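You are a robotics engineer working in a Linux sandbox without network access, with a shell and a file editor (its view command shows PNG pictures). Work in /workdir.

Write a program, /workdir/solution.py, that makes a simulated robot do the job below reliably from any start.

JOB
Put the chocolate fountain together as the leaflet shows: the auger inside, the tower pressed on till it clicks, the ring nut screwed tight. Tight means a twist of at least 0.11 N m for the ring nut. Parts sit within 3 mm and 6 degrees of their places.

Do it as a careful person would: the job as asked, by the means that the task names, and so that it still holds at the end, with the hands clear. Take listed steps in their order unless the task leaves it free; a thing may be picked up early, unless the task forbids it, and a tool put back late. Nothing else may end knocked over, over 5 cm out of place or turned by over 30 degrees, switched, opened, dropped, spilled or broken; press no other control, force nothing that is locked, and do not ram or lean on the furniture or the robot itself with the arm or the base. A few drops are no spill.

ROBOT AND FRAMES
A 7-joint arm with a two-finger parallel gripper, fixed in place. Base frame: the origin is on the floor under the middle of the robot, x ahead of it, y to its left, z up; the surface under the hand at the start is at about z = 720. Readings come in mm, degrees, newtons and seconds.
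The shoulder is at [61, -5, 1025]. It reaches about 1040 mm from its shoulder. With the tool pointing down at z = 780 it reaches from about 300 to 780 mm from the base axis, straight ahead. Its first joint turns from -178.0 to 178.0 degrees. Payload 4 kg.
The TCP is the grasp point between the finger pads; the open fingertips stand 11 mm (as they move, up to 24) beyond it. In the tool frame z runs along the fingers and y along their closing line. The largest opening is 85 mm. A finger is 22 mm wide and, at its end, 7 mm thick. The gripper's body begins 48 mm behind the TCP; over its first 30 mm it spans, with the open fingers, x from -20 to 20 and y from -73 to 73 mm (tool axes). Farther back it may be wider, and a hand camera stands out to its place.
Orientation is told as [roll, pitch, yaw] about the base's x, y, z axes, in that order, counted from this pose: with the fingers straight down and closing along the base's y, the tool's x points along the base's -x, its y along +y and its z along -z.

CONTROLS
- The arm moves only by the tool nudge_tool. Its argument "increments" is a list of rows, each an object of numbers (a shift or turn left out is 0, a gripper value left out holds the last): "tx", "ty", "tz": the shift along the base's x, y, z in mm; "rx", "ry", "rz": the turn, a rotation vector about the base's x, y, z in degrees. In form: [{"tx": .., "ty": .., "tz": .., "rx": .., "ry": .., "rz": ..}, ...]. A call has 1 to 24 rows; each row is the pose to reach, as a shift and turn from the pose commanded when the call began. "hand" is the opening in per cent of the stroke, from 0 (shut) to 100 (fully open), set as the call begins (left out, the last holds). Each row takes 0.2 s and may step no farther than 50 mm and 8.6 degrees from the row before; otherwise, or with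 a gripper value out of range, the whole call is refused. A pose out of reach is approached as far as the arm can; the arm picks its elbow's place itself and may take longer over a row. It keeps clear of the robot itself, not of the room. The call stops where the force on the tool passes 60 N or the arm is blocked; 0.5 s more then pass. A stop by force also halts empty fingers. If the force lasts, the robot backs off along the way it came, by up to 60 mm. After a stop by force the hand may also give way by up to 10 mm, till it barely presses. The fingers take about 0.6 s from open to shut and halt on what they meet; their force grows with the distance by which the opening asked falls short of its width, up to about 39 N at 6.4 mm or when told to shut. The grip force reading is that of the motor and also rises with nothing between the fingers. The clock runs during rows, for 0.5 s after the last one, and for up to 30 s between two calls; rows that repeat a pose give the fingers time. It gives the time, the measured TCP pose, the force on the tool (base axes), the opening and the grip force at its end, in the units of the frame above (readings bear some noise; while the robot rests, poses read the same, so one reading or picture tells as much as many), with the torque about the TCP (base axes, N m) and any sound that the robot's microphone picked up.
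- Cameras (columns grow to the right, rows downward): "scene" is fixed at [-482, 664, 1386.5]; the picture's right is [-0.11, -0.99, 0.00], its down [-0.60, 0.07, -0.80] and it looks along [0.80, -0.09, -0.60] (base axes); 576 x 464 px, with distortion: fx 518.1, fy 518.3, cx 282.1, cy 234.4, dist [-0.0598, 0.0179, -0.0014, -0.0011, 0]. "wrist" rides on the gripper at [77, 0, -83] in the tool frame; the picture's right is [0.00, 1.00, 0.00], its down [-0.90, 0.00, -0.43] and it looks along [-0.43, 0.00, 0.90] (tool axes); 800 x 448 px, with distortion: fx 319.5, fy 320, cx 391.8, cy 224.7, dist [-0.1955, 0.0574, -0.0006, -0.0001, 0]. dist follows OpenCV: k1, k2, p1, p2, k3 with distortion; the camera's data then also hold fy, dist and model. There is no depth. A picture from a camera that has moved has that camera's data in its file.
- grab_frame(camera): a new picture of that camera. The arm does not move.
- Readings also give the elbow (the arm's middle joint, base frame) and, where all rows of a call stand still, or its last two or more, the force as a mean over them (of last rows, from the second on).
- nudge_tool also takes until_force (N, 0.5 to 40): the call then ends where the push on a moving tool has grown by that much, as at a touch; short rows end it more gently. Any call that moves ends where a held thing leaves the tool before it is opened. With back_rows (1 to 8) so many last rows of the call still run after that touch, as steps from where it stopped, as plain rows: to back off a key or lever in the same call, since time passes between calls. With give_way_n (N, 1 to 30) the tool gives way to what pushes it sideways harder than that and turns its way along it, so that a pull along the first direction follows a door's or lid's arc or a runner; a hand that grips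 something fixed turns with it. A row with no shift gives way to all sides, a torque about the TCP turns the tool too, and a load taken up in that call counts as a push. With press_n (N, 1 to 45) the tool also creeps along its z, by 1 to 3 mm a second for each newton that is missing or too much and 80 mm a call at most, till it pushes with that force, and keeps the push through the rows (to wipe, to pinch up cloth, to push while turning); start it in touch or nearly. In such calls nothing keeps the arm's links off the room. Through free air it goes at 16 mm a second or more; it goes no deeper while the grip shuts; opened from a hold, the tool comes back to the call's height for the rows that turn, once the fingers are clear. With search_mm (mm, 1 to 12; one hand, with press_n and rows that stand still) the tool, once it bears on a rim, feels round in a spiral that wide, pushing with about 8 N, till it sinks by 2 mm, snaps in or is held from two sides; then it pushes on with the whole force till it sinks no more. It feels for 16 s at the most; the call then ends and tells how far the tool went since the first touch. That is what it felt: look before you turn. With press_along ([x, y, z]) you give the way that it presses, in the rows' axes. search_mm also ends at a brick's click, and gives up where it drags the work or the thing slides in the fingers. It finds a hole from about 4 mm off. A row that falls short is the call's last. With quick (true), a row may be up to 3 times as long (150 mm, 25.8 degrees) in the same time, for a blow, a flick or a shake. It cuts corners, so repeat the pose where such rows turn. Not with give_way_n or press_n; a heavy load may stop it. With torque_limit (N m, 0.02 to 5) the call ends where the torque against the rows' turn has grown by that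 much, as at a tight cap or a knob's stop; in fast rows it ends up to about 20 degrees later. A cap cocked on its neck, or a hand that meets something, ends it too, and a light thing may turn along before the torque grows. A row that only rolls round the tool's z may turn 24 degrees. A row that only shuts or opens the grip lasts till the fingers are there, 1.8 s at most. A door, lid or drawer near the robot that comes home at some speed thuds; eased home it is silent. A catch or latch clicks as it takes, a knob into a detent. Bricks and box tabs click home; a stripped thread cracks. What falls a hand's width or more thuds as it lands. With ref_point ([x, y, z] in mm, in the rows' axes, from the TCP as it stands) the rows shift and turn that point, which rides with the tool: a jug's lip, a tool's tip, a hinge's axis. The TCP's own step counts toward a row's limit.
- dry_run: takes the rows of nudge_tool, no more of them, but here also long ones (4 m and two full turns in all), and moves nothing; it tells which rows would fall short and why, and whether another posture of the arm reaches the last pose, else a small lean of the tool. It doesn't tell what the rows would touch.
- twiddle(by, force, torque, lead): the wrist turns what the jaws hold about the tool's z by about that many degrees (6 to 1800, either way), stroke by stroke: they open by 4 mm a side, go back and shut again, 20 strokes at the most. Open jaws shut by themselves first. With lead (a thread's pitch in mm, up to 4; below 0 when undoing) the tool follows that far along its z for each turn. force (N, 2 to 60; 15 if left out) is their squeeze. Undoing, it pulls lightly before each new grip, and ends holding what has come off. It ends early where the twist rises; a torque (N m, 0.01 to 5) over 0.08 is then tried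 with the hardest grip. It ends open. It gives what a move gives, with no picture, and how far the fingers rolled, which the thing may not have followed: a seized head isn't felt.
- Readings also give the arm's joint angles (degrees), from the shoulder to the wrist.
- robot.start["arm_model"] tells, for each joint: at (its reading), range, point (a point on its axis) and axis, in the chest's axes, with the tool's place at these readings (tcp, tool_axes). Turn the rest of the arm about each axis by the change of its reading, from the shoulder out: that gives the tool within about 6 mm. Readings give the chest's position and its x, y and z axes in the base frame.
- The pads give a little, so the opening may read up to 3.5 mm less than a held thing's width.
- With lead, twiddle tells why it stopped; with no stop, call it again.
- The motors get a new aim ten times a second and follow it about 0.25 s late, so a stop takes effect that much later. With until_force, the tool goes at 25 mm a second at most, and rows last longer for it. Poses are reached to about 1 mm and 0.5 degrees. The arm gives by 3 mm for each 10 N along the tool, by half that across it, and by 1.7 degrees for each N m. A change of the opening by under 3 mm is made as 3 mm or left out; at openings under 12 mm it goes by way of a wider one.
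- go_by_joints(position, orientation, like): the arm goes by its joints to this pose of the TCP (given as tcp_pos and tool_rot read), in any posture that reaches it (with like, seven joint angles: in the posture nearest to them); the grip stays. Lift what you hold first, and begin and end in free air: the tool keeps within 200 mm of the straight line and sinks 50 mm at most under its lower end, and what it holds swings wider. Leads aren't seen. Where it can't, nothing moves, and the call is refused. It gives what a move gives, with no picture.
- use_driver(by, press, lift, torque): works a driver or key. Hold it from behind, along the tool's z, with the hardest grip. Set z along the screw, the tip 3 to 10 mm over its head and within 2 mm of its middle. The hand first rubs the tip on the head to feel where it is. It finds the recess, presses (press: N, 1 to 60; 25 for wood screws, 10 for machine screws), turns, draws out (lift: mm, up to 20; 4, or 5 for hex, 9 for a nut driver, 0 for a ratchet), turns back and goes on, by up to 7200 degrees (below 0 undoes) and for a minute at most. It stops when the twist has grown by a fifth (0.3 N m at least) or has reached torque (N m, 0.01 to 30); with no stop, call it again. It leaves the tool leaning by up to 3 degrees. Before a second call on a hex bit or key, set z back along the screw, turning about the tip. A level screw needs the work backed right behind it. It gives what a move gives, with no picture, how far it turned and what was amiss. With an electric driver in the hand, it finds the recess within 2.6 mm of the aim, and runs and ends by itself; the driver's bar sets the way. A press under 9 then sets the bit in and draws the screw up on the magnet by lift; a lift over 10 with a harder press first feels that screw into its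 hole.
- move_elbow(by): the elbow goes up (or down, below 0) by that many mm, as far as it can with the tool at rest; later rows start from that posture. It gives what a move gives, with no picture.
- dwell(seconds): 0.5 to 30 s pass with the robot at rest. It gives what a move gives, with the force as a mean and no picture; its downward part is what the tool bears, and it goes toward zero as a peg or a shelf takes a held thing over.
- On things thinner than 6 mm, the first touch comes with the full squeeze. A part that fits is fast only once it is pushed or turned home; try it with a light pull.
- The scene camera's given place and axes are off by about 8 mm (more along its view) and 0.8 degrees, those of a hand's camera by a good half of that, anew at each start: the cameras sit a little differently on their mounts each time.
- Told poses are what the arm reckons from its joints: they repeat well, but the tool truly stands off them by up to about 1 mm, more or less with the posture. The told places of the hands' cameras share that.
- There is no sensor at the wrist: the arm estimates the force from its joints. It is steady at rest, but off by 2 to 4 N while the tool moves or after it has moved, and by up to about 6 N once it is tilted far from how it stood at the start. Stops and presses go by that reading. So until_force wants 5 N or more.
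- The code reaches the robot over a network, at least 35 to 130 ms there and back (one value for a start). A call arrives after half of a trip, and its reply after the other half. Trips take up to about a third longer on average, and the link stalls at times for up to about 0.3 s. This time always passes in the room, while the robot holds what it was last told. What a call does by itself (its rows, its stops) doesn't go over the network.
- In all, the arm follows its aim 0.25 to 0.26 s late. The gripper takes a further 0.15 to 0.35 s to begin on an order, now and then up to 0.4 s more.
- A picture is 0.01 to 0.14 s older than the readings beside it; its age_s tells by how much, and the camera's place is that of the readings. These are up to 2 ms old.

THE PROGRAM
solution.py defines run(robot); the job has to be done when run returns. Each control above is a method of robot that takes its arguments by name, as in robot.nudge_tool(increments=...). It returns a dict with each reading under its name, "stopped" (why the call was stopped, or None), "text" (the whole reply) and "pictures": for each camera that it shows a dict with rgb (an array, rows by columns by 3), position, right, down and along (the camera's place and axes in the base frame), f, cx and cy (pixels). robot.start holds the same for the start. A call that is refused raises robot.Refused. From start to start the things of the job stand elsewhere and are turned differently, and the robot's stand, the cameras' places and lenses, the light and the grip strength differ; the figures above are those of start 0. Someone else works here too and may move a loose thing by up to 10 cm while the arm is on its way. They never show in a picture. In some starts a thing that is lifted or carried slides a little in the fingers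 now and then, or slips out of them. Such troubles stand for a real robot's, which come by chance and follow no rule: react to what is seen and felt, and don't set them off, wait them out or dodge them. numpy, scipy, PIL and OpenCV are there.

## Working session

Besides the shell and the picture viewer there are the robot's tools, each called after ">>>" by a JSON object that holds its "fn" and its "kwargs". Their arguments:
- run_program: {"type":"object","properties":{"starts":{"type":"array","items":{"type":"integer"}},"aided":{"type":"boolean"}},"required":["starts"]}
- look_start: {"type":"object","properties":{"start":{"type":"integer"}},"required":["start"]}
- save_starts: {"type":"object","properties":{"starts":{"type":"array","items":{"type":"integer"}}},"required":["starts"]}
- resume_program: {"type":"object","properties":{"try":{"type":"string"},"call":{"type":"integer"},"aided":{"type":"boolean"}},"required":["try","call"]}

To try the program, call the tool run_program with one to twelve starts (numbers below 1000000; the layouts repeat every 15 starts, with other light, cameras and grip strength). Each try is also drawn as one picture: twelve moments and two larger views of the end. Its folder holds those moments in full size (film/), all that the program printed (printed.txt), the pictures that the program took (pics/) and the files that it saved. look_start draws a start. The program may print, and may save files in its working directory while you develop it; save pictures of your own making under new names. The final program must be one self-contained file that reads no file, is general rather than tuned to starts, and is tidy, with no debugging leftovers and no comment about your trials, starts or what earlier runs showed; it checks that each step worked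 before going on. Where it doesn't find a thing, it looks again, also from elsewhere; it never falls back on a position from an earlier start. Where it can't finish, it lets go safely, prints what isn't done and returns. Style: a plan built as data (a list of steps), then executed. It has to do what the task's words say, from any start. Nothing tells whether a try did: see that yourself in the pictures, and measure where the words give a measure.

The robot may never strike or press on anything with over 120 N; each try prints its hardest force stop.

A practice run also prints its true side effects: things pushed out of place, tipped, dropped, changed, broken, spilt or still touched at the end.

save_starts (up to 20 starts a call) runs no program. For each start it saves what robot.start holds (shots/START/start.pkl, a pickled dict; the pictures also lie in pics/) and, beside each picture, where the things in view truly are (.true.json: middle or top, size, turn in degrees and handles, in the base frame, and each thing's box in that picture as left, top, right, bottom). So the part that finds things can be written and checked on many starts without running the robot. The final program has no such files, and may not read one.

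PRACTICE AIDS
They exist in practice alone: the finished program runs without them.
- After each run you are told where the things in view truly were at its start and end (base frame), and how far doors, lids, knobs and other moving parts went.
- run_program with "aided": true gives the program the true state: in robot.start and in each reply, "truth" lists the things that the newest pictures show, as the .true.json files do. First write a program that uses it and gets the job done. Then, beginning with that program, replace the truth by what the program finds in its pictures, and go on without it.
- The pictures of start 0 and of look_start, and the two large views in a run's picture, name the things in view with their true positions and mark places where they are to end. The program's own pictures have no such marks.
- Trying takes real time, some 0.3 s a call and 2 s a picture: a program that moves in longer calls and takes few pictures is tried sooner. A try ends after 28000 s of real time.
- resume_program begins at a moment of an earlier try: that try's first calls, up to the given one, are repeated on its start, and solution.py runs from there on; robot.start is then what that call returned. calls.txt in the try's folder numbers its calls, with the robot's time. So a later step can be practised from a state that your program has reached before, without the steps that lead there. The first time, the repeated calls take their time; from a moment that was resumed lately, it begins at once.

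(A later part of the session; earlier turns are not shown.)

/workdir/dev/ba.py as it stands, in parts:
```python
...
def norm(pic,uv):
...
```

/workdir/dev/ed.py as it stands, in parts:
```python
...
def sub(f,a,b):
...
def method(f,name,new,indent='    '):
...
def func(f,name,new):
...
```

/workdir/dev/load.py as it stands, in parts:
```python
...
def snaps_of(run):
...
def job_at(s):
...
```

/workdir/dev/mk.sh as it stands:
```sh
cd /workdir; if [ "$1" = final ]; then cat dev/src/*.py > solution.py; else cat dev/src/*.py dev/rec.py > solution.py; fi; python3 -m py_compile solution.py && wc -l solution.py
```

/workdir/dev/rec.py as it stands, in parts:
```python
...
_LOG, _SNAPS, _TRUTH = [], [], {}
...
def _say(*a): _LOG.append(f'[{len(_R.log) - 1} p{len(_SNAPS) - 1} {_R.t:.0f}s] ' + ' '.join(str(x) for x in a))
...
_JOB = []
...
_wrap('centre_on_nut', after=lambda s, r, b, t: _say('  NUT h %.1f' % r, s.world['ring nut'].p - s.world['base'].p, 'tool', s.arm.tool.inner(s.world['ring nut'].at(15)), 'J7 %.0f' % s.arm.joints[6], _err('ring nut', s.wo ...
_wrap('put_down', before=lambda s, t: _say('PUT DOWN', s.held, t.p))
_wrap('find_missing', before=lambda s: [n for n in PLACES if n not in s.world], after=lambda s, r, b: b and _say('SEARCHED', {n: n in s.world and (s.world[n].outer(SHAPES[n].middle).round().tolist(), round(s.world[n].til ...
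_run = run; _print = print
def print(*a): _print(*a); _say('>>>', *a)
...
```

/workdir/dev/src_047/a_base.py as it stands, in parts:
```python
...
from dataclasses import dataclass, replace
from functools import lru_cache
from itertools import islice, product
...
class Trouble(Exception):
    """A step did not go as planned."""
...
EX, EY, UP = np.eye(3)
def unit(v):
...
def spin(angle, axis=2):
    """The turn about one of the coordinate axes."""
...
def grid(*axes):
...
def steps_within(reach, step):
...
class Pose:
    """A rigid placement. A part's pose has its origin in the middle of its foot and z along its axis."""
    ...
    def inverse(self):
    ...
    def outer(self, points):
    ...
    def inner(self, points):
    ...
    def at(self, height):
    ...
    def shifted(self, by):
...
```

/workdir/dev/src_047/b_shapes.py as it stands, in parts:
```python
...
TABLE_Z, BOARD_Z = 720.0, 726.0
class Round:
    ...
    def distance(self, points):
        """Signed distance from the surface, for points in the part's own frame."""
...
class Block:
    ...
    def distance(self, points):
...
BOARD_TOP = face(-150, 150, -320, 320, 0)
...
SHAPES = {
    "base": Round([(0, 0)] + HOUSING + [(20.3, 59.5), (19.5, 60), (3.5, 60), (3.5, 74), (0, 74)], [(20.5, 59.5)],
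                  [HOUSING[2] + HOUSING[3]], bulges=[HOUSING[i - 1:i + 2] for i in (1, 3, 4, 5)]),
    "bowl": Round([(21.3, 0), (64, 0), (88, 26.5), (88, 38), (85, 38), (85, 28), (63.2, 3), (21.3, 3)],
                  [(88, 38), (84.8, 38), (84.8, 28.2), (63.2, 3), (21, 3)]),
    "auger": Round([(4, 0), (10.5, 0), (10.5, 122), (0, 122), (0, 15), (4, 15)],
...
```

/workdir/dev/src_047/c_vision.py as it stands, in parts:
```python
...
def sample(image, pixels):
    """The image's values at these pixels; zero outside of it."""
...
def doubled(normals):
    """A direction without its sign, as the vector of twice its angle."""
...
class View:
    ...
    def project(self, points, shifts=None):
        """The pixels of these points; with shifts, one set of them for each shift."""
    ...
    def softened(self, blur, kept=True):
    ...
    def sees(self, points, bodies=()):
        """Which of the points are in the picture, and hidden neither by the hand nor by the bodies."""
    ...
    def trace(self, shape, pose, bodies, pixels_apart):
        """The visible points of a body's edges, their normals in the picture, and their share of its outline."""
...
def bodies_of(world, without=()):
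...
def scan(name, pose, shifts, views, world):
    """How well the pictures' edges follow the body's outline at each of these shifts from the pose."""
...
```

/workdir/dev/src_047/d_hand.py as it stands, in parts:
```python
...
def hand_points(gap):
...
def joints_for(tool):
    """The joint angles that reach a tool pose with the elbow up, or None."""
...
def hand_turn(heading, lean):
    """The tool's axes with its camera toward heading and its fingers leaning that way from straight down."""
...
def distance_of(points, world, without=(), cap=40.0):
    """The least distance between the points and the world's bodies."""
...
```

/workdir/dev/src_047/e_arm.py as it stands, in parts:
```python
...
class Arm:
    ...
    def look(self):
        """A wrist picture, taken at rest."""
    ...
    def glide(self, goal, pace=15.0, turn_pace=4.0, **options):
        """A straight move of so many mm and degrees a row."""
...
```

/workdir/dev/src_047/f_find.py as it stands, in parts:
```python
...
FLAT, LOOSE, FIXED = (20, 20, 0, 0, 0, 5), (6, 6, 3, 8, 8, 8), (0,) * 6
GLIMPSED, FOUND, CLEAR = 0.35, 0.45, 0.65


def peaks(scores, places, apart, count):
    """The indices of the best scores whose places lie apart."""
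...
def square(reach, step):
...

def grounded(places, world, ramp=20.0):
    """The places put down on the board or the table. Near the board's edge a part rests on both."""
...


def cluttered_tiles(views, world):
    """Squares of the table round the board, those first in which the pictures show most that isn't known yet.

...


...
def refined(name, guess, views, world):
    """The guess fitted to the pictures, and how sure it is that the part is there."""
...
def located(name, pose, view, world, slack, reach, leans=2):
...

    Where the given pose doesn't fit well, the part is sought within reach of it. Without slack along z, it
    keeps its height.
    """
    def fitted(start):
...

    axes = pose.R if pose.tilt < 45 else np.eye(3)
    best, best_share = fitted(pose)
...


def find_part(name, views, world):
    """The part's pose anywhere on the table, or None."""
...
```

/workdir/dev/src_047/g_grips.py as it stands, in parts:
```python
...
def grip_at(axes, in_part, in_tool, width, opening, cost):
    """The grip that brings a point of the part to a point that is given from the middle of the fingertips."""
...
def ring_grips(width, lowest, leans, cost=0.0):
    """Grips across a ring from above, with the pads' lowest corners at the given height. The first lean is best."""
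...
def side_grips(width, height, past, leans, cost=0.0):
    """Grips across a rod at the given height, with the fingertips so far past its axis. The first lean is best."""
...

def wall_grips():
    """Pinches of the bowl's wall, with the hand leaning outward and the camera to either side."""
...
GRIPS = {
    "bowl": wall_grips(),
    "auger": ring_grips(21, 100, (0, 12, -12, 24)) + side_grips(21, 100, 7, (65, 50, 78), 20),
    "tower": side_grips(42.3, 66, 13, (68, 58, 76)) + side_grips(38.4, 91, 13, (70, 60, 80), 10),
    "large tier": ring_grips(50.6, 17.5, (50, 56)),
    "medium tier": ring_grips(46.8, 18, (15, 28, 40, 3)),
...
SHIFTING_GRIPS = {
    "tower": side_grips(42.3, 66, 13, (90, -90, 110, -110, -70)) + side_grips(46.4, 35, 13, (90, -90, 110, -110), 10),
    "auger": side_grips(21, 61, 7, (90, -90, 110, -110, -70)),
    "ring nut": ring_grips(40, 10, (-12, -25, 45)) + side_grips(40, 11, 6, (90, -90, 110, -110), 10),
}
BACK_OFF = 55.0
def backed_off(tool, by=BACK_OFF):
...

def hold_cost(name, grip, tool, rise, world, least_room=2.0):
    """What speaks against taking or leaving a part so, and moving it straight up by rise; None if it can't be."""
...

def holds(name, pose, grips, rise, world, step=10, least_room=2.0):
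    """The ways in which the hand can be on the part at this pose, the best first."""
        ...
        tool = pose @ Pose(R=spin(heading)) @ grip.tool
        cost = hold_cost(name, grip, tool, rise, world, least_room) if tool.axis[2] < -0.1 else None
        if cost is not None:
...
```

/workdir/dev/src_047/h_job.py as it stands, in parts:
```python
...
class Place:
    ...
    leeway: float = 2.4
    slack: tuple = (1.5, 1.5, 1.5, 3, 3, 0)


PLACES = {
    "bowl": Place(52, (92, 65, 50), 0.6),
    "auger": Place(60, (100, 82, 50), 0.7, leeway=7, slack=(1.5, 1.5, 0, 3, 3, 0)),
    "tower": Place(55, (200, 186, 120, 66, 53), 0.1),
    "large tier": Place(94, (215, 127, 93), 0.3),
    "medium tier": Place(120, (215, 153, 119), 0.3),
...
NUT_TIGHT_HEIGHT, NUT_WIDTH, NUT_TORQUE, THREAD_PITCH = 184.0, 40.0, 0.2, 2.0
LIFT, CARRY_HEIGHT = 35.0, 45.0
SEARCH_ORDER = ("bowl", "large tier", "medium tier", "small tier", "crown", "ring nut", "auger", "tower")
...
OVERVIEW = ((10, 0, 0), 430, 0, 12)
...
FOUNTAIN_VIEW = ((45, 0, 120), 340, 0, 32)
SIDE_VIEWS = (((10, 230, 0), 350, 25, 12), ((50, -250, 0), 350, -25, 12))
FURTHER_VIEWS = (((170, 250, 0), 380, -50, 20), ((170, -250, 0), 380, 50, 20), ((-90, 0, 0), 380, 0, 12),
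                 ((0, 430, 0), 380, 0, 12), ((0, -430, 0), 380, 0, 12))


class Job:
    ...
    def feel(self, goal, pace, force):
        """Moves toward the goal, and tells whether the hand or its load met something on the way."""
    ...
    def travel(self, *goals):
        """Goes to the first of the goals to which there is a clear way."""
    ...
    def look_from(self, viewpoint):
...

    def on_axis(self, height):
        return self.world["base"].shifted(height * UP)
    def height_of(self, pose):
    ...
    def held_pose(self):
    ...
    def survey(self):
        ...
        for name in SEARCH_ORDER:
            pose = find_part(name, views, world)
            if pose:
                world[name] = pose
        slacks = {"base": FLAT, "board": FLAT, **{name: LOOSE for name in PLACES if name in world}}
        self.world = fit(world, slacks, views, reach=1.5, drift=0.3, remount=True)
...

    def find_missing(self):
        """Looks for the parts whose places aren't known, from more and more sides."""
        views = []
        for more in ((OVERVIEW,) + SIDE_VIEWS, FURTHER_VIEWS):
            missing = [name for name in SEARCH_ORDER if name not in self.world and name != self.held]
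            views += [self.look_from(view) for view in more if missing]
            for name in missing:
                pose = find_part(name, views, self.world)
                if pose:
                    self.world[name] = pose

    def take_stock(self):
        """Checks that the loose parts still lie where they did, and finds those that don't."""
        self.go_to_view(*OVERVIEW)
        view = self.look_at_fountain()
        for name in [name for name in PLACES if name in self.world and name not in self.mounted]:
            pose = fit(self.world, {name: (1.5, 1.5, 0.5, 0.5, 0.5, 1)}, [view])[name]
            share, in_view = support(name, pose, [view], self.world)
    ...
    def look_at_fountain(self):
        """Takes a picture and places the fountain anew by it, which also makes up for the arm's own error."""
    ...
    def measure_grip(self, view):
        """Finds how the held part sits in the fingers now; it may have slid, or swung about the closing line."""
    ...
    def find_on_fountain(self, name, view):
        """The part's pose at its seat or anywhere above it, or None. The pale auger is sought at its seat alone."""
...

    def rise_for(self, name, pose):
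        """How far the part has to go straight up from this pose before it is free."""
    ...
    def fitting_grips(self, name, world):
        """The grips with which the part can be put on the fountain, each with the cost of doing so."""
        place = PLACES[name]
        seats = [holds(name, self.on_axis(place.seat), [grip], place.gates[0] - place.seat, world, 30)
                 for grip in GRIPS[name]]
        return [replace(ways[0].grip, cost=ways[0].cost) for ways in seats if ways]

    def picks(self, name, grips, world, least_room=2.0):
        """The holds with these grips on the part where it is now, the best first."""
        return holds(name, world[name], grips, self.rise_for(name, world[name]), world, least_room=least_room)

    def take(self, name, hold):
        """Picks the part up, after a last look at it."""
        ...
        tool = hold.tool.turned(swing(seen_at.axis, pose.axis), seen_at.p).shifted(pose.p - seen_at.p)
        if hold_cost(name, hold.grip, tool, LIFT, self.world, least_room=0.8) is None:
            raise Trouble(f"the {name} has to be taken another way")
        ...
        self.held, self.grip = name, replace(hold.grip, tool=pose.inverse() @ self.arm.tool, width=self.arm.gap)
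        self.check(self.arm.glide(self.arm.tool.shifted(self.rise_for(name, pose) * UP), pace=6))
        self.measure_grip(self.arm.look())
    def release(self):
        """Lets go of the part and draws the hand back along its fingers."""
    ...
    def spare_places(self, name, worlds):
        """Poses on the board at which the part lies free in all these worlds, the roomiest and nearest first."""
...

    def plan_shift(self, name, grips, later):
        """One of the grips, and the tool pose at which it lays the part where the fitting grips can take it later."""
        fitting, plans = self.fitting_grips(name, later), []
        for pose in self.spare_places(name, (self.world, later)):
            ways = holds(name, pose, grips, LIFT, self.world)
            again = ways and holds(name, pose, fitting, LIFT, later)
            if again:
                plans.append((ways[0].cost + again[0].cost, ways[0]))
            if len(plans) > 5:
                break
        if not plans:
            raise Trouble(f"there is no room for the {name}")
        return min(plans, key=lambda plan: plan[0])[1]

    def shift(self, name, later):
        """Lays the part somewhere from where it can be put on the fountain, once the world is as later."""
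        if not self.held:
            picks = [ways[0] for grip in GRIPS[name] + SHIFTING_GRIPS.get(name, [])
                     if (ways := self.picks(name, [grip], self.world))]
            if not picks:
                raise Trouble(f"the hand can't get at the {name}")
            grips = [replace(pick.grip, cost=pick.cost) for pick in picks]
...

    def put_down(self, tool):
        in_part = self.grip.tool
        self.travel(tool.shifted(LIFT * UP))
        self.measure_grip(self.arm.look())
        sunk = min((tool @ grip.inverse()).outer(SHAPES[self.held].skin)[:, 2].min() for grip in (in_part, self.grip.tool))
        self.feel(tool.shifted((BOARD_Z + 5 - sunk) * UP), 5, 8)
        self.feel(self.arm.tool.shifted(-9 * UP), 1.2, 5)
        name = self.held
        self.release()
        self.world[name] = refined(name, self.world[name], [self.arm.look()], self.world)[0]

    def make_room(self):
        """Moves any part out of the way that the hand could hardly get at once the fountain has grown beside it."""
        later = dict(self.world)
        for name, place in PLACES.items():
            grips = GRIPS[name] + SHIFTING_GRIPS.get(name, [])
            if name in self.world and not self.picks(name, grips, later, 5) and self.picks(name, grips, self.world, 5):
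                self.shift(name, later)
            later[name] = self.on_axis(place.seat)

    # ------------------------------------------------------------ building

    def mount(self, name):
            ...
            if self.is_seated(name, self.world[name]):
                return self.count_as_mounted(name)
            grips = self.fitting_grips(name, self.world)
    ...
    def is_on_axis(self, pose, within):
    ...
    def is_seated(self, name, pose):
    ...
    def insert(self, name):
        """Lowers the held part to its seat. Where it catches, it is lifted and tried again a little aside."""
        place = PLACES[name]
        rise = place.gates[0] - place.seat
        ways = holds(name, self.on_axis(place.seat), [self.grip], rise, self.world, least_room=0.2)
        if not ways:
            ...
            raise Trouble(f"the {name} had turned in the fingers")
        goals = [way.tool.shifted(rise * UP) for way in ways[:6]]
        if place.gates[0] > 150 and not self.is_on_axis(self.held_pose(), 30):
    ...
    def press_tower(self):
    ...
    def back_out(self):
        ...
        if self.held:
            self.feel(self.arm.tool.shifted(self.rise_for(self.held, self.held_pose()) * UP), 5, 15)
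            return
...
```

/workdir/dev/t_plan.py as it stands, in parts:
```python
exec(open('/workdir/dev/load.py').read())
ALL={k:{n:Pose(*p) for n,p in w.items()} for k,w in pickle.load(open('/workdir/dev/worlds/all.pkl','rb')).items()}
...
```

```bash
cd /workdir; export OMP_NUM_THREADS=1 OPENBLAS_NUM_THREADS=1; cat > /tmp/e1.py <<'E'
exec(open('/workdir/dev/ed.py').read())
# ---- vision
method(C,'wiped','''
    def wiped(self, bodies, blur):
        """A copy of the view for a rough search: its outline is softer, and blank where no part can be.

        That is on the hand, on these bodies and on anything green.
        """
        blank = self.green.astype(np.uint8)
        for shape, pose in bodies + self.covers:
            points = pose.outer(shape.skin)
            points = points[self.camera.inner(points)[:, 2] > 10]
            if len(points):
                cv2.fillConvexPoly(blank, cv2.convexHull(self.project(points).round().astype(np.int32)), 1)
        view = self.softened(blur, cv2.dilate(blank, np.ones((7, 7)))[..., None] == 0)
        view.covers = []
        return view

    def unexplained(self, world):
        """A copy of the view without the edges that the world's bodies account for."""
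        known = np.zeros_like(self.outline)
        for name, pose in world.items():
            points, normals, _ = self.trace(SHAPES[name], pose, bodies_of(world, [name]), 2)
            for pixel, direction in zip(self.project(points).round().astype(int).tolist(), doubled(normals).tolist()):
                cv2.circle(known, pixel, 2, direction, -1)
        view = copy(self)
        view.outline = self.outline * ((unit(self.outline) * known).sum(2, keepdims=True) < 0.7)
        return view
''')
# ---- finding
func(F,'rests','''
def resting(name, axes):
    """The part with these axes, its lowest point at the origin's height and its middle over the origin."""
    shape = SHAPES[name]
    lowest = (shape.section @ [-np.hypot(*axes[2, :2]), axes[2, 2]]).min()
    return Pose(-lowest * UP - axes @ shape.middle * [1, 1, 0], axes)


def rests(name):
    """The ways in which a part can rest on a level surface, in groups, the usual ones first."""
    def lying(tilt, step):
        return [resting(name, spin(heading) @ spin(tilt, 1)) for heading in range(0, 360, step)]

    standing, inverted = lying(0, 360), lying(180, 360)
    return {"tower": [lying(94, 5), standing + inverted], "auger": [standing, lying(90, 6)],
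            "ring nut": [standing, lying(90, 15)]}.get(name, [standing, inverted])


def attitudes(name):
    """The part leaning every way. The ring nut's two ends are alike."""
    step, most = np.degrees(9 / SHAPES[name].reach), 90 if name == "ring nut" else 180
    return [resting(name, spin(heading) @ spin(tilt, 1)) for tilt in np.linspace(0, most, int(most / step) + 2)
            for heading in np.linspace(0, 360, int(360 * np.sin(np.radians(tilt)) / step) + 2)[1:]]
''')
func(F,'grounded','''
class Ground:
    """What a part comes to rest on: the table, the board and, as a map of their heights, the named bodies."""

    CELL, SIZE = 2.0, 1200

    def __init__(self, world, names=()):
        self.board, self.map = world["board"], np.zeros((self.SIZE, self.SIZE), np.float32)
        self.corner = self.board.p - self.CELL * self.SIZE / 2
        for name in names:
            shape, pose = SHAPES[name], world[name]
            points = grid(*[steps_within(shape.reach, self.CELL)] * 3) + pose.outer(shape.middle)
            points = points[shape.distance(pose.inner(points)) < 0.5]
            columns, rows, _ = ((points - self.corner) / self.CELL).round().astype(int).clip(0, self.SIZE - 1).T
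            np.maximum.at(self.map, (rows, columns), points[:, 2])

    def landings(self, skin, places):
        """The places at the heights where a part with this skin lands. Near the board's edge it also rests on the table."""
        outside = (np.abs(self.board.inner(places)[:, :2]) - BOARD_TOP[-1][:2]).max(1)
        heights = sample(self.map, (skin + places[:, None] - self.corner)[..., :2] / self.CELL) - skin[:, 2]
        return np.c_[places[:, :2], np.maximum(heights.max(1), np.interp(outside, [0, 20], [BOARD_Z, TABLE_Z]))]
''')
func(F,'cluttered_tiles','''
def tiles_by_clutter(views, world, span):
    """Squares of the table out to span from the board's middle, those first that show most that isn't known yet."""
    tiles = world["board"].outer(grid(np.arange(-170, 340, TILE), steps_within(span, TILE), [0]))
    points = (tiles[:, None] + square(24, 12) + 10 * UP).reshape(-1, 3)
    seen = np.array([view.sees(points, bodies_of(world)) for view in views]).reshape(len(views), len(tiles), -1)
    outlines = [view.wiped(bodies_of(world, ["board", "pin"]), 0.9).outline for view in views]
    clutter = [sample(cv2.GaussianBlur(np.linalg.norm(outline, axis=2), None, 5), view.project(points))
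               for view, outline in zip(views, outlines)]
    clutter = (np.reshape(clutter, seen.shape) * seen).sum(0) / (seen.sum(0) + 0.5)
    clutter *= world["board"].inner(points)[:, 0].reshape(clutter.shape) > -160
    return tiles[np.argsort(-np.sort(clutter)[:, -4:].mean(1))]
''')
sub(F,"GLIMPSED, FOUND, CLEAR = 0.35, 0.45, 0.65\n","GLIMPSED, FOUND, CLEAR = 0.35, 0.45, 0.65\nTILE = 60\n")
sub(F,"axes = pose.R if pose.tilt < 45 else np.eye(3)","axes = np.eye(3) if slack[5] else pose.R")
sub(F,"""    Where the given pose doesn't fit well, the part is sought within reach of it. Without slack along z, it
    keeps its height.
""","""    Where the given pose doesn't fit well, the part is sought within reach of it. A slack that allows no turn
    about z is meant along the part's own axes.
""")
func(F,'find_part','''
def best_on_tiles(name, poses, tiles, step, ground, rough_views, views, world):
    """The likeliest of these poses anywhere on the tiles, found in the rough views, and how sure it is."""
    shape, spots, guesses, scores = SHAPES[name], square(TILE / 2, step) @ world["board"].R.T, [], []
    for tile in tiles:
        points = ground.landings(np.zeros((1, 3)), tile + square(24, 12)) + 10 * UP
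        worth = [view.sees(points, bodies_of(world)).mean() ** 2 / np.linalg.norm(view.camera.p - tile) for view in views]
        nearest = [rough_views[index] for index in np.argsort(worth)[-3:]]
        for pose in poses:
            places = ground.landings(pose.outer(shape.skin[::3]), tile + spots)
            middle = np.median(places, axis=0)
            matches = scan(name, pose.shifted(middle), places - middle, nearest, {})
            guesses.append(pose.shifted(places[matches.argmax()]))
            scores.append(matches.max())
    finds = [(0.0, None, 0.0)]
    marks = np.array([np.r_[guess.outer(shape.middle), guess.axis * shape.reach] for guess in guesses])
    for index in peaks(scores, marks, 15, 10):
        if scores[index] > 0.6 * max(scores):
            pose, share = refined(name, guesses[index], views, world)
            if distance_of(pose.outer(shape.skin), world, ["board", "leaflet", "pin", "peg"]) > -5:
                finds.append((share + scores[index], pose, min(share, share + scores[index] - 0.25)))
    return max(finds, key=lambda find: find[0])[1:]


def find_resting(name, views, world, span=480):
    """The part's likeliest pose on the level, out to span from the board's middle, and how sure it is."""
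    tiles, ground, finds = tiles_by_clutter(views, world, span), Ground(world), []
    rough_views = [view.wiped(bodies_of(world, ["board", "pin"]), 0.9) for view in views]
    for poses in rests(name):
        count = max(900 // len(poses), len(tiles) // 9)
        finds.append(best_on_tiles(name, poses, tiles[:count], 2.5, ground, rough_views, views, world))
        if finds[-1][1] > FOUND:
            break
    return max(finds, key=lambda find: find[1])


def find_leaning(name, views, world):
    """The part's likeliest pose where it has fallen on the fountain or against something, and how sure it is."""
    tiles = np.vstack([tiles_by_clutter(views, world, 480)[:8], world["base"].p + square(TILE, TILE) @ world["board"].R.T])
    ground = Ground(world, set(world) - {"board", "leaflet", "pin", "peg"})
    rough_views = [view.unexplained(world).wiped([], 2.0) for view in views]
    return best_on_tiles(name, attitudes(name), tiles, 4, ground, rough_views, views, world)
''')
sub(A,"from functools import lru_cache","from functools import lru_cache, partial")
# ---- grips
func(G,'wall_grips','''
def pinches(point, slope, width, plays, cost=0.0):
    """Pinches of a wall, with the fingertips at this point (radius, height) and the camera to either side.

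    The hand leans outward by slope, from over the part.
    """
    return [grip_at(spin(slope, 1) @ hand_turn(side, 0), np.array([point[0], 0, point[1]]), np.zeros(3), width,
                    width + play, cost + tightness)
            for side, (play, tightness) in product((90, -90), zip(plays, (0, 6)))]


def rim_pinches(radius):
    """Pinches of a tier's rim, along its slope."""
    slope = np.degrees(np.arctan2(9, radius / 4))
    return pinches((radius - 1 - 9 * np.cos(np.radians(slope)), 0.7 + 9 * np.sin(np.radians(slope))), 90 + slope, 3.5,
                   (20, 12), 15)


def from_below(name, grips):
    """The same grips from the part's other end."""
    return [replace(grip, tool=Pose(2 * SHAPES[name].middle, spin(180, 0)) @ grip.tool) for grip in grips]
''')
sub(G,'"bowl": wall_grips(),','"bowl": pinches((77.5, 18), 25, 6.0, (24, 16)),')
sub(G,'''    "ring nut": ring_grips(40, 10, (-12, -25, 45)) + side_grips(40, 11, 6, (90, -90, 110, -110), 10),
''','''    "large tier": ring_grips(50.6, 18, (15, 32, 0, -15, -32)) + rim_pinches(66),
    "medium tier": ring_grips(46.8, 18, (52, -15, -32)) + rim_pinches(53),
    "small tier": ring_grips(42, 18, (52, -15, -32)) + rim_pinches(41),
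    "crown": (ring_grips(56.8, 1.5, (48, -15, -30)) + side_grips(56.8, 6, 6, (90, -90, 65, -65, 115, -115), 10)
              + from_below("crown", ring_grips(56.8, 1.2, (58, 50, 42), 15))),
    "ring nut": (ring_grips(40, 10, (-12, -25, 45)) + side_grips(40, 11, 6, (90, -90, 110, -110), 10)
                 + pinches((18, 11), 0, 5.5, (14, 10), 15) + pinches((17, 11), 12, 5.5, (14, 10), 20)),
''')
func(G,'hold_cost','''
def hold_cost(name, grip, tool, lift, world, least_room=2.0):
    """What speaks against taking or leaving a part so, and moving it straight by lift; None if it can't be."""
    path = [(tool, grip.width), (tool, grip.opening), (backed_off(tool, 25), grip.opening),
            (backed_off(tool), grip.opening)] + [(tool.shifted(share * lift), grip.width) for share in (0.3, 0.6, 1)]
    postures = [joints_for(pose) for pose, _ in (path[0], path[3], path[-1])]
    if any(joints is None for joints in postures) or np.ptp(postures, axis=0).max() > 70:
        return None
    tips = tool.outer(hand_points(round(grip.width)))
    if tips[:, 2].min() < TABLE_Z + 0.7 or distance_of(tips, {"board": world["board"]}) < 0.7:
        return None
    room = 12.0
    for pose, gap in path:
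        room = min(room, distance_of(pose.outer(hand_points(round(gap))), world, [name, "board"], cap=room))
        if room < least_room:
            return None
    return grip.cost + 0.4 * (12 - room) ** 2 + max(map(strain, postures)) + 25 * abs(tool.R[2, 1])
''')
sub(G,"def holds(name, pose, grips, rise, world,","def holds(name, pose, grips, lift, world,")
sub(G,"hold_cost(name, grip, tool, rise, world, least_room) if","hold_cost(name, grip, tool, lift, world, least_room) if")
# ---- job
sub(H,"LIFT, CARRY_HEIGHT = 35.0, 45.0","LIFT, CARRY_HEIGHT = 35.0 * UP, 45.0")
sub(H,'''FURTHER_VIEWS = (((170, 250, 0), 380, -50, 20), ((170, -250, 0), 380, 50, 20), ((-90, 0, 0), 380, 0, 12),
                 ((0, 430, 0), 380, 0, 12), ((0, -430, 0), 380, 0, 12))
''','''
# The stages of a search: the pictures that are added, and how they are searched.
SEARCHES = (
    ((OVERVIEW,) + SIDE_VIEWS, find_resting),
    ((((170, 250, 0), 380, -50, 20), ((170, -250, 0), 380, 50, 20), ((-90, 0, 0), 380, 0, 12)), find_resting),
    ((((45, 0, 90), 330, 70, 25), ((45, 0, 90), 330, -70, 25), FOUNTAIN_VIEW), find_leaning),
    (tuple(((50, aside, 0), 380, 0, 12) for aside in (430, 680, -430, -680)), partial(find_resting, span=840)),
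)
''')
sub(H,'''            pose = find_part(name, views, world)
            if pose:
                world[name] = pose
''','''            pose, share = find_resting(name, views, world)
            if share > FOUND:
                world[name] = pose
''')
sub(H,'''    def on_axis(self, height):''','''    def look_from_all(self, viewpoints):
        """Pictures from those of the viewpoints that the hand can get to."""
        views = []
        for viewpoint in viewpoints:
            with suppress(Trouble):
                views.append(self.look_from(viewpoint))
        return views

    def on_axis(self, height):''')
method(H,'find_missing','''
    def find_missing(self):
        """Looks for the parts whose places aren't known, from more and more sides. A doubtful find gets a closer look."""
        views = []
        for more, finder in SEARCHES:
            missing = [name for name in SEARCH_ORDER if name not in self.world]
            views += self.look_from_all(more) if missing else []
            for name in missing if views else ():
                pose, share = finder(name, views, self.world)
                if 0.3 < share < FOUND + 0.05:
                    spot = self.world["board"].inner(pose.outer(SHAPES[name].middle))
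                    closer = self.look_from_all([(spot, 290, aside, 15) for aside in (-45, 45)])
                    pose, share = refined(name, pose, closer or views, self.world)
                    views += closer
                if share > FOUND:
                    self.world[name] = pose
''')
method(H,'rise_for','''
    def way_out(self, name, pose, world):
        """The straight move that frees the part from this pose: upward, or slanting away from the fountain."""
        if self.is_on_axis(pose, 20) and pose.tilt < 30:
            return max(PLACES[name].gates[0] - self.height_of(pose), 10) * UP
        skin, ways = pose.outer(SHAPES[name].skin), []
        outward = unit((pose.outer(SHAPES[name].middle) - world["base"].p) * [1, 1, 0])
        for slant in np.radians((0, 20, 40, 60, 80)):
            way, rooms = np.zeros(3), []
            while len(rooms) < 50 and (len(rooms) < 7 or rooms[-1] < 9 or way[2] < 15):
                way = way + 5 * (np.cos(slant) * UP + np.sin(slant) * outward)
                rooms.append(distance_of(skin + way, world, [name]))
            ways.append((min(*rooms, 1.0) - 0.5 * slant - 0.01 * len(rooms), way))
        return max(ways, key=lambda way: way[0])[1]
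''')
sub(H,"seats = [holds(name, self.on_axis(place.seat), [grip], place.gates[0] - place.seat, world, 30)","seats = [holds(name, self.on_axis(place.seat), [grip], (place.gates[0] - place.seat) * UP, world, 30)")
sub(H,"self.rise_for(name, world[name]), world, least_room=least_room)","self.way_out(name, world[name], world), world, least_room=least_room)")
sub(H,'''        if hold_cost(name, hold.grip, tool, LIFT, self.world, least_room=0.8) is None:''','''        way_out = self.way_out(name, pose, self.world)
        if hold_cost(name, hold.grip, tool, way_out, self.world, least_room=0.8) is None:''')
sub(H,"self.arm.glide(self.arm.tool.shifted(self.rise_for(name, pose) * UP), pace=6)","self.arm.glide(self.arm.tool.shifted(way_out), pace=6)")
sub(H,"self.feel(self.arm.tool.shifted(self.rise_for(self.held, self.held_pose()) * UP), 5, 15)","self.feel(self.arm.tool.shifted(self.way_out(self.held, self.held_pose(), self.world)), 5, 15)")
sub(H,'''        rise = place.gates[0] - place.seat
''','''        rise = (place.gates[0] - place.seat) * UP
''')
sub(H,"way.tool.shifted(rise * UP)","way.tool.shifted(rise)")
method(H,'plan_shift','''
    def plan_shift(self, name, grips, later):
        """One of the grips, and the tool pose at which it lays the part where the fitting grips can take it later.

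        A part that can't be laid level is let go on its edge, so that it falls the right way up.
        """
        fitting, places = self.fitting_grips(name, later), self.spare_places(name, (self.world, later))
        for tilt in (0, 25, 40, 50, 60):
            plans = []
            for pose in places[:30] if tilt else places:
                spot = np.r_[pose.outer(SHAPES[name].middle)[:2], BOARD_Z]
                tilted = [resting(name, spin(toward) @ spin(tilt, 1) @ pose.R).shifted(spot) for toward in range(0, 360, 30)]
                ways = [way for rest in (tilted if tilt else [pose]) for way in holds(name, rest, grips, LIFT, self.world)]
                again = ways and holds(name, pose, fitting, LIFT, later)
                plans += [(way.cost + again[0].cost, way) for way in sorted(ways, key=lambda way: way.cost)[:1] if again]
                if len(plans) > 5:
                    break
            if plans:
                return min(plans, key=lambda plan: plan[0])[1]
        raise Trouble(f"there is no room for the {name}")
''')
method(H,'put_down','''
    def put_down(self, tool):
        name, planned = self.held, self.grip.tool
        self.travel(tool.shifted(LIFT))
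        self.measure_grip(self.arm.look())
        sunk = min((tool @ grip.inverse()).outer(SHAPES[name].skin)[:, 2].min() for grip in (planned, self.grip.tool))
        self.feel(tool.shifted((BOARD_Z + 5 - sunk) * UP), 5, 8)
        self.feel(self.arm.tool.shifted(-9 * UP), 1.2, 5)
        self.release()
        pose, share = refined(name, self.world.pop(name), [self.arm.look()], self.world)
        if share > FOUND:
            self.world[name] = pose
''')
method(H,'make_room','''
    def make_room(self):
        """Moves any part out of the way that the hand could hardly get at once the fountain has grown beside it."""
        later = dict(self.world)
        for name, place in PLACES.items():
            grips = GRIPS[name] + SHIFTING_GRIPS.get(name, [])
            cramped = name in self.world and not self.picks(name, grips, later, 5)
            if self.held == name or (cramped and self.picks(name, grips, self.world, 5)):
                self.shift(name, later)
            later[name] = self.on_axis(place.seat)
''')
method(H,'mount','''
    def fetch(self, name):
        """Takes the part with a grip that suits its place, unless it is there already. If need be, it is laid anew first."""
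        for _ in range(3):
            self.take_stock()
            if name not in self.world:
                raise Trouble(f"the {name} is not to be seen")
            if self.is_seated(name, self.world[name]):
                return
            picks = self.picks(name, self.fitting_grips(name, self.world), self.world)
            if picks:
                return self.take(name, picks[0])
            self.shift(name, self.world)
        raise Trouble(f"the {name} lies badly")

    def mount(self, name):
        """Puts the part on the fountain, and checks that it sits there."""
        if self.held and not self.seat_holds(name):
            self.shift(self.held, self.world)
        if not self.held:
            self.fetch(name)
        if self.held:
            self.insert(name)
            if name == "tower":
                self.press_tower()
            self.release()
            pose = self.find_on_fountain(name, self.look_at_fountain())
            if not pose:
                del self.world[name]
                raise Trouble(f"the {name} is not on the fountain")
            self.world[name] = pose
        if not self.is_seated(name, self.world[name]):
            raise Trouble(f"the {name} does not sit right")
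        self.world[name] = self.on_axis(PLACES[name].seat)
        self.mounted.append(name)
''')
method(H,'count_as_mounted','''
    def seat_holds(self, name):
        """The ways in which the hand can set the part on its seat, as it sits in the fingers now."""
        place = PLACES[name]
        return holds(name, self.on_axis(place.seat), [self.grip], place.rise, self.world, least_room=0.2)
''')
sub(H,'''        place = PLACES[name]
        rise = (place.gates[0] - place.seat) * UP
        ways = holds(name, self.on_axis(place.seat), [self.grip], rise, self.world, least_room=0.2)
        if not ways:
            self.shift(name, self.world)
            raise Trouble(f"the {name} had turned in the fingers")
        goals = [way.tool.shifted(rise) for way in ways[:6]]
''','''        place = PLACES[name]
        goals = [way.tool.shifted(place.rise) for way in self.seat_holds(name)[:6]]
        if not goals:
            raise Trouble(f"the {name} has turned in the fingers")
''')
sub(H,'''        place = PLACES[name]
        seats = [holds(name, self.on_axis(place.seat), [grip], (place.gates[0] - place.seat) * UP, world, 30)
                 for grip in GRIPS[name]]
''','''        place = PLACES[name]
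        seats = [holds(name, self.on_axis(place.seat), [grip], place.rise, world, 30) for grip in GRIPS[name]]
''')
sub(H,'''    slack: tuple = (1.5, 1.5, 1.5, 3, 3, 0)

''','''    slack: tuple = (1.5, 1.5, 1.5, 3, 3, 0)

    @property
    def rise(self):
        return (self.gates[0] - self.seat) * UP

''')
E
python3 /tmp/e1.py && sh dev/mk.sh && grep -n "rise_for\|count_as_mounted\|LIFT\|find_part\|grounded" dev/src/*.py dev/rec.py | cut -c1-170
```

```text
1784 solution.py
dev/src/h_job.py:35:LIFT, CARRY_HEIGHT = 35.0 * UP, 45.0
dev/src/h_job.py:322:                ways = [way for rest in (tilted if tilt else [pose]) for way in holds(name, rest, grips, LIFT, self.world)]
dev/src/h_job.py:323:                again = ways and holds(name, pose, fitting, LIFT, later)
dev/src/h_job.py:345:        self.travel(tool.shifted(LIFT))
dev/src/h_job.py:584:            ways = self.held and holds(self.held, pose, [self.grip], LIFT, self.world)
```

```bash
cd /workdir; export OMP_NUM_THREADS=1 OPENBLAS_NUM_THREADS=1; cat > dev/drops.py <<'E'

# ---- practice: lets parts fall on the way, to exercise the recovery
_rng = None; _swing = Arm.swing; _ins = Job.insert; _carry = [False]; _lost = [0]
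def _insert(s, n):
    _carry[0] = True
    try: return _ins(s, n)
    finally: _carry[0] = False
Job.insert = _insert
def _sw(s, posture):
    global _rng
    j = _JOB[0]
    if _rng is None: _rng = np.random.default_rng(int(_R.start['pictures']['wrist']['rgb'].sum()) + _SEED)
    if _carry[0] and j.held and _DROPS.get(j.held, 0) > 0:
        last = j.is_on_axis(tool_at(posture) @ j.grip.tool.inverse(), 12)
        if last or _rng.random() < _EARLY:
            _DROPS[j.held] -= 1; f = _rng.uniform(*_SPAN) if last else _rng.random()
            _swing(s, s.joints + (posture - s.joints) * f)
            _say('DROP', j.held, j.held_pose().p - j.world['base'].p)
            s.set_gap(s.gap + 20); s.call('dwell', seconds=2)
            return 'the thing left the tool'
    return _swing(s, posture)
Arm.swing = _sw
class _Stop(Exception): pass
_fm = Job.find_missing
def _find(s):
    _fm(s)
    need = next((n for n in PLACES if n not in s.mounted), None)
    _say('TRUTH', {n: (t['centre'], t['tilt']) for n, t in _TRUTH.items() if n == need})
    _lost[0] = _lost[0] + 1 if need not in s.world else 0
    if _lost[0] > 0 and s.mounted: raise _Stop('lost ' + need)
Job.find_missing = _find
PLAN[:] = PLAN[:_STEPS]
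E
cat > dev/mkd.sh <<'E'
# usage: mkd.sh "DROPS dict" STEPS SEED EARLY SPAN
cd /workdir; (cat dev/src/*.py dev/rec.py; echo "_DROPS, _STEPS, _SEED, _EARLY, _SPAN = $1, $2, ${3:-0}, ${4:-0.1}, ${5:-(0.2, 1.0)}"; cat dev/drops.py) > solution.py; python3 -m py_compile solution.py && wc -l solution.py
E
cat > dev/sum.sh <<'E'
# usage: sum.sh RUN  -> the notable lines of each try's log
for d in /workdir/runs/$1_*; do echo "== $(basename $d)"; grep -E ">>>|\]  (pop|[a-mo-r]|[t-z])[a-z]*( \||$)|REFUSED|SEARCHED|PUT DOWN|CPU|DROP|Error|_Stop" $d/log.txt | grep -v "tower has come loose" | sed 's/nudge_tool heard//; s/the commanded.*//; s/ | .*//; s/>>> [a-z ]*: />>> /' | cut -c1-150 | head -${2:-22}; done
E
cat > /tmp/t3.py <<'E'
exec(open('/workdir/dev/load.py').read())
for run,name,ks in (('047_start57','small tier',range(57,65)),('042_start45','large tier',range(32,40)),('042_start51','tower',range(28,36))):
    log,S=snaps_of(run); jv=[job_at(S[k]) for k in ks]; views=[v for j,v in jv]; j=jv[0][0]; world=j.world
    t=S[ks[0]]['truth'][name]; print(run,t['centre'],t['tilt'])
    for f in (find_resting,partial(find_resting,span=840),find_leaning):
        t0=time.time(); p,sh=f(name,views,world); print('  ',p and (p.outer(SHAPES[name].middle).round(),round(p.tilt)),'%.2f'%sh,'%.0fs'%(time.time()-t0))
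        if sh>FOUND: break
    else: continue
    world[name]=p; print('   way out',j.way_out(name,p,world))
    t0=time.time(); picks=j.picks(name,j.fitting_grips(name,world),world); print('   direct',len(picks),'%.0fs'%(time.time()-t0))
    if not picks:
        picks=[w[0] for g in GRIPS[name]+SHIFTING_GRIPS.get(name,[]) if (w:=j.picks(name,[g],world))]; print('   shifting',[(round(h.cost),h.grip.width,h.tool.axis.round(2)) for h in picks],'%.0fs'%(time.time()-t0))
        h=j.plan_shift(name,[replace(k.grip,cost=k.cost) for k in picks],world); q=h.tool@h.grip.tool.inverse(); print('   plan',q.p,q.tilt,h.tool.axis,h.cost,'%.0fs'%(time.time()-t0))
E
python3 /tmp/t3.py
```

```text
047_start57 [518.0, 163.0, 751.0] 18
   (array([518., 162., 745.]), 10) 0.32 5s
   (array([518., 162., 745.]), 10) 0.32 8s
   (array([518., 163., 751.]), 18) 0.63 32s
   way out [ 0.  0. 35.]
   direct 168 1s
042_start45 [266.0, 586.0, 826.0] 127
   (array([296., 356., 731.]), 176) 0.06 11s
   (array([843.,  59., 731.]), 174) 0.19 10s
   (array([266., 588., 826.]), 124) 0.65 87s
   way out [-9.24 -7.61 32.89]
   direct 0 0s
   shifting [(18, 3.5, array([ 0.07,  0.06, -1.  ])), (24, 3.5, array([ 0.07,  0.06, -1.  ])), (19, 3.5, array([ 0.07,  0.06, -1.  ])), (25, 3.5, array([ 0.07,  0.06, -1.  ]))] 1s
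   plan [416.55 436.99 768.42] 40.00000000013658 [-0.44  0.89 -0.12] 45.75722766489663 6s
042_start51 [691.0, -128.0, 742.0] 94
   (array([270., 194., 735.]), 96) 0.30 29s
   (array([ 693., -129.,  743.]), 95) 0.60 27s
   way out [ 0.  0. 35.]
   direct 26 0s
```

```bash
cd /workdir
sh dev/mkd.sh "{'large tier':1,'medium tier':1,'small tier':1,'crown':1,'ring nut':1}" 12 0
```

```text
1817 solution.py
```

>>> {"fn": "run_program", "kwargs": {"starts": [60,61,62,56], "aided": true}}

```text
start 60: the program ran to its end; ended at 871 s after 491 calls; force stops 0; side effects: none; picture: runs/048_start60/film.png
truly, at the start (base frame, mm): crown middle [2.0, 691.0, 731.0], turned 21.0 degrees; fountain bowl middle [177.0, 778.0, 745.0], turned -45.0 degrees; auger middle [460.0, 559.0, 787.0], turned -45.0 degrees; large tier middle [421.0, 392.0, 739.0], turned -45.0 degrees; medium tier middle [145.0, 626.0, 739.0], turned -45.0 degrees; small tier middle [265.0, 455.0, 739.0], turned 13.0 degrees; fountain tower middle [544.0, 439.0, 748.0], turned 160.0 degrees; ring nut middle [331.0, 328.0, 734.0], turned -134.0 degrees; chocolate fountain kit board middle [290.0, 601.0, 730.0], turned -45.0 degrees
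truly, at the end (base frame, mm): crown middle [270.0, 721.0, 731.0], turned -3.0 degrees; fountain bowl middle [322.0, 633.0, 797.0], turned -79.0 degrees; auger middle [322.0, 633.0, 847.0], turned -30.0 degrees; large tier middle [322.0, 633.0, 834.0], turned 136.0 degrees; medium tier middle [322.0, 633.0, 860.0], turned -57.0 degrees; small tier middle [322.0, 634.0, 886.0], turned 125.0 degrees; fountain tower middle [322.0, 633.0, 854.0], turned -106.0 degrees; ring nut middle [331.0, 328.0, 734.0], turned -134.0 degrees; fountain base middle [322.0, 633.0, 763.0], turned -45.0 degrees; chocolate fountain kit board middle [290.0, 601.0, 730.0], turned -45.0 degrees; chocolate fountain leaflet middle [437.0, 834.0, 853.0], turned -44.0 degrees
slide the large tier down the tower: the large tier has left the fingers
slide the medium tier down the tower: the medium tier has left the fingers
slide the small tier down the tower: the small tier has left the fingers
put the crown on: the crown has left the fingers
put the crown on: the hand can't get at the crown
put the crown on: the hand can't get at the crown
put the crown on: the hand can't get at the crown
put the crown on: the hand can't get at the crown
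put the crown on: the hand can't get at the crown
put the crown on: the hand can't get at the crown
Not done: put the crown on; make sure that the tower is still clicked; set the ring nut on its thread.

start 61: the program ran to its end; ended at 1545 s after 760 calls; force stops 0; side effects: none; picture: runs/048_start61/film.png
truly, at the start (base frame, mm): crown middle [440.0, 479.0, 731.0], turned 151.0 degrees; fountain bowl middle [625.0, 425.0, 745.0], turned -90.0 degrees; auger middle [670.0, 70.0, 787.0], turned -90.0 degrees; large tier middle [468.0, -52.0, 739.0], turned -83.0 degrees; medium tier middle [495.0, 340.0, 739.0], turned -90.0 degrees; small tier middle [451.0, 143.0, 739.0], turned -25.0 degrees; fountain tower middle [677.0, -75.0, 748.0], turned 3.0 degrees; ring nut middle [738.0, 179.0, 735.0], turned -97.0 degrees; chocolate fountain kit board middle [580.0, 220.0, 730.0], turned -90.0 degrees; fountain base middle [625.0, 220.0, 763.0], turned -90.0 degrees
truly, at the end (base frame, mm): crown middle [618.0, 271.0, 796.0], turned -105.0 degrees; fountain bowl middle [625.0, 220.0, 797.0], turned -132.0 degrees; large tier middle [625.0, 219.0, 833.0], turned -113.0 degrees; medium tier middle [625.0, 220.0, 859.0], turned 55.0 degrees; small tier middle [625.0, 220.0, 885.0], turned -177.0 degrees; fountain tower middle [625.0, 220.0, 854.0], turned -164.0 degrees; ring nut middle [739.0, 179.0, 735.0], turned -97.0 degrees
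slide the large tier down the tower: the large tier has left the fingers
slide the large tier down the tower: the large tier has left the fingers
slide the medium tier down the tower: the medium tier has left the fingers
slide the medium tier down the tower: there is no clear way for the hand
slide the medium tier down the tower: there is no clear way for the hand
slide the small tier down the tower: the small tier has left the fingers
put the crown on: the crown has left the fingers
put the crown on: the crown is no longer where it was
put the crown on: the crown is no longer where it was
put the crown on: the crown is no longer where it was
put the crown on: the crown is no longer where it was
Traceback (most recent call last):
  File "solution.py", line 1779, in run
    try: _run(_R)
         ~~~~^^^^
  File "solution.py", line 1711, in run
    if not carry_out(job, step):
           ~~~~~~~~~^^^^^^^^^^^
  File "solution.py", line 1699, in carry_out
    step.action(job, *step.arguments)
    ~~~~~~~~~~~^^^^^^^^^^^^^^^^^^^^^^
  File "solution.py", line 1463, in mount
    self.fetch(name)
    ~~~~~~~~~~^^^^^^
  File "solution.py", line 1447, in fetch
    self.take_stock()
    ~~~~~~~~~~~~~~~^^
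  File "solution.py", line 1258, in take_stock
    self.find_missing()
    ~~~~~~~~~~~~~~~~~^^
  File "solution.py", line 1815, in _find
    if _lost[0] > 0 and s.mounted: raise _Stop('lost ' + need)
                                   ^^^^^^^^^^^^^^^^^^^^^^^^^^^
<run_path>._Stop: lost crown

start 62: the program ran to its end; ended at 383 s after 167 calls; force stops 0; side effects: none; picture: runs/048_start62/film.png
truly, at the start (base frame, mm): crown middle [426.0, 480.0, 725.0], turned 155.0 degrees; fountain bowl middle [575.0, 325.0, 745.0], turned -90.0 degrees; auger middle [620.0, -30.0, 787.0], turned -91.0 degrees; large tier middle [429.0, -167.0, 739.0], turned 44.0 degrees; medium tier middle [445.0, 240.0, 739.0], turned -90.0 degrees; small tier middle [426.0, 47.0, 739.0], turned -173.0 degrees; fountain tower middle [590.0, -77.0, 748.0], turned 95.0 degrees; ring nut middle [688.0, -244.0, 731.0], turned -43.0 degrees
truly, at the end (base frame, mm): crown middle [426.0, 480.0, 725.0], turned 155.0 degrees; fountain bowl middle [563.0, 29.0, 798.0], turned -137.0 degrees; auger middle [630.0, -37.0, 790.0], turned -80.0 degrees; large tier middle [429.0, -168.0, 739.0], turned 44.0 degrees; medium tier middle [445.0, 240.0, 739.0], turned -90.0 degrees; small tier middle [426.0, 47.0, 739.0], turned -173.0 degrees; fountain tower middle [591.0, -77.0, 748.0], turned 95.0 degrees; ring nut middle [688.0, -244.0, 731.0], turned -43.0 degrees
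put the bowl on the base: the fountain is not where it was
put the bowl on the base: the fountain is not where it was
put the bowl on the base: the fountain is not where it was
put the bowl on the base: the fountain is not where it was
put the bowl on the base: the fountain is not where it was
put the bowl on the base: the fountain is not where it was
Traceback (most recent call last):
  File "solution.py", line 1779, in run
    try: _run(_R)
         ~~~~^^^^
  File "solution.py", line 1711, in run
    if not carry_out(job, step):
           ~~~~~~~~~^^^^^^^^^^^
  File "solution.py", line 1699, in carry_out
    step.action(job, *step.arguments)
    ~~~~~~~~~~~^^^^^^^^^^^^^^^^^^^^^^
  File "solution.py", line 1463, in mount
    self.fetch(name)
    ~~~~~~~~~~^^^^^^
  File "solution.py", line 1447, in fetch
    self.take_stock()
    ~~~~~~~~~~~~~~~^^
  File "solution.py", line 1258, in take_stock
    self.find_missing()
    ~~~~~~~~~~~~~~~~~^^
  File "solution.py", line 1815, in _find
    if _lost[0] > 0 and s.mounted: raise _Stop('lost ' + need)
                                   ^^^^^^^^^^^^^^^^^^^^^^^^^^^
<run_path>._Stop: lost auger

start 56: the program ran to its end; ended at 821 s after 398 calls; force stops 0; side effects: fountain medium is still touched; picture: runs/048_start56/film.png
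truly, at the start (base frame, mm): crown middle [11.0, 728.0, 725.0], turned 15.0 degrees; fountain bowl middle [212.0, 672.0, 745.0], turned -45.0 degrees; auger middle [495.0, 452.0, 787.0], turned -45.0 degrees; large tier middle [444.0, 249.0, 739.0], turned 63.0 degrees; medium tier middle [180.0, 520.0, 739.0], turned -45.0 degrees; small tier middle [336.0, 357.0, 739.0], turned -45.0 degrees; fountain tower middle [546.0, 481.0, 748.0], turned 75.0 degrees; ring nut middle [492.0, 555.0, 735.0], turned 172.0 degrees; chocolate fountain kit board middle [325.0, 495.0, 730.0], turned -45.0 degrees; fountain base middle [357.0, 527.0, 763.0], turned -45.0 degrees
truly, at the end (base frame, mm): crown middle [11.0, 728.0, 725.0], turned 15.0 degrees; fountain bowl middle [357.0, 528.0, 797.0], turned -70.0 degrees; large tier middle [358.0, 527.0, 834.0], turned -82.0 degrees; medium tier middle [181.0, 630.0, 880.0], turned -6.0 degrees; small tier middle [336.0, 357.0, 739.0], turned -45.0 degrees; fountain tower middle [357.0, 527.0, 854.0], turned -151.0 degrees; ring nut middle [492.0, 555.0, 735.0], turned 172.0 degrees; fountain base middle [357.0, 527.0, 763.0], turned -45.0 degrees; chocolate fountain kit board middle [325.0, 495.0, 730.0], turned -45.0 degrees; chocolate fountain leaflet middle [498.0, 787.0, 853.0], turned -43.0 degrees
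slide the large tier down the tower: the large tier has left the fingers
slide the medium tier down the tower: the medium tier has left the fingers
slide the medium tier down the tower: the medium tier has left the fingers
slide the medium tier down the tower: the medium tier has left the fingers
slide the medium tier down the tower: there is no clear way for the hand
slide the medium tier down the tower: there is no clear way for the hand
slide the medium tier down the tower: there is no clear way for the hand
slide the medium tier down the tower: there is no clear way for the hand
Not done: slide the medium tier down the tower; slide the small tier down the tower; put the crown on; make sure that the tower is still clicked; set the ring nut on its thread.
```

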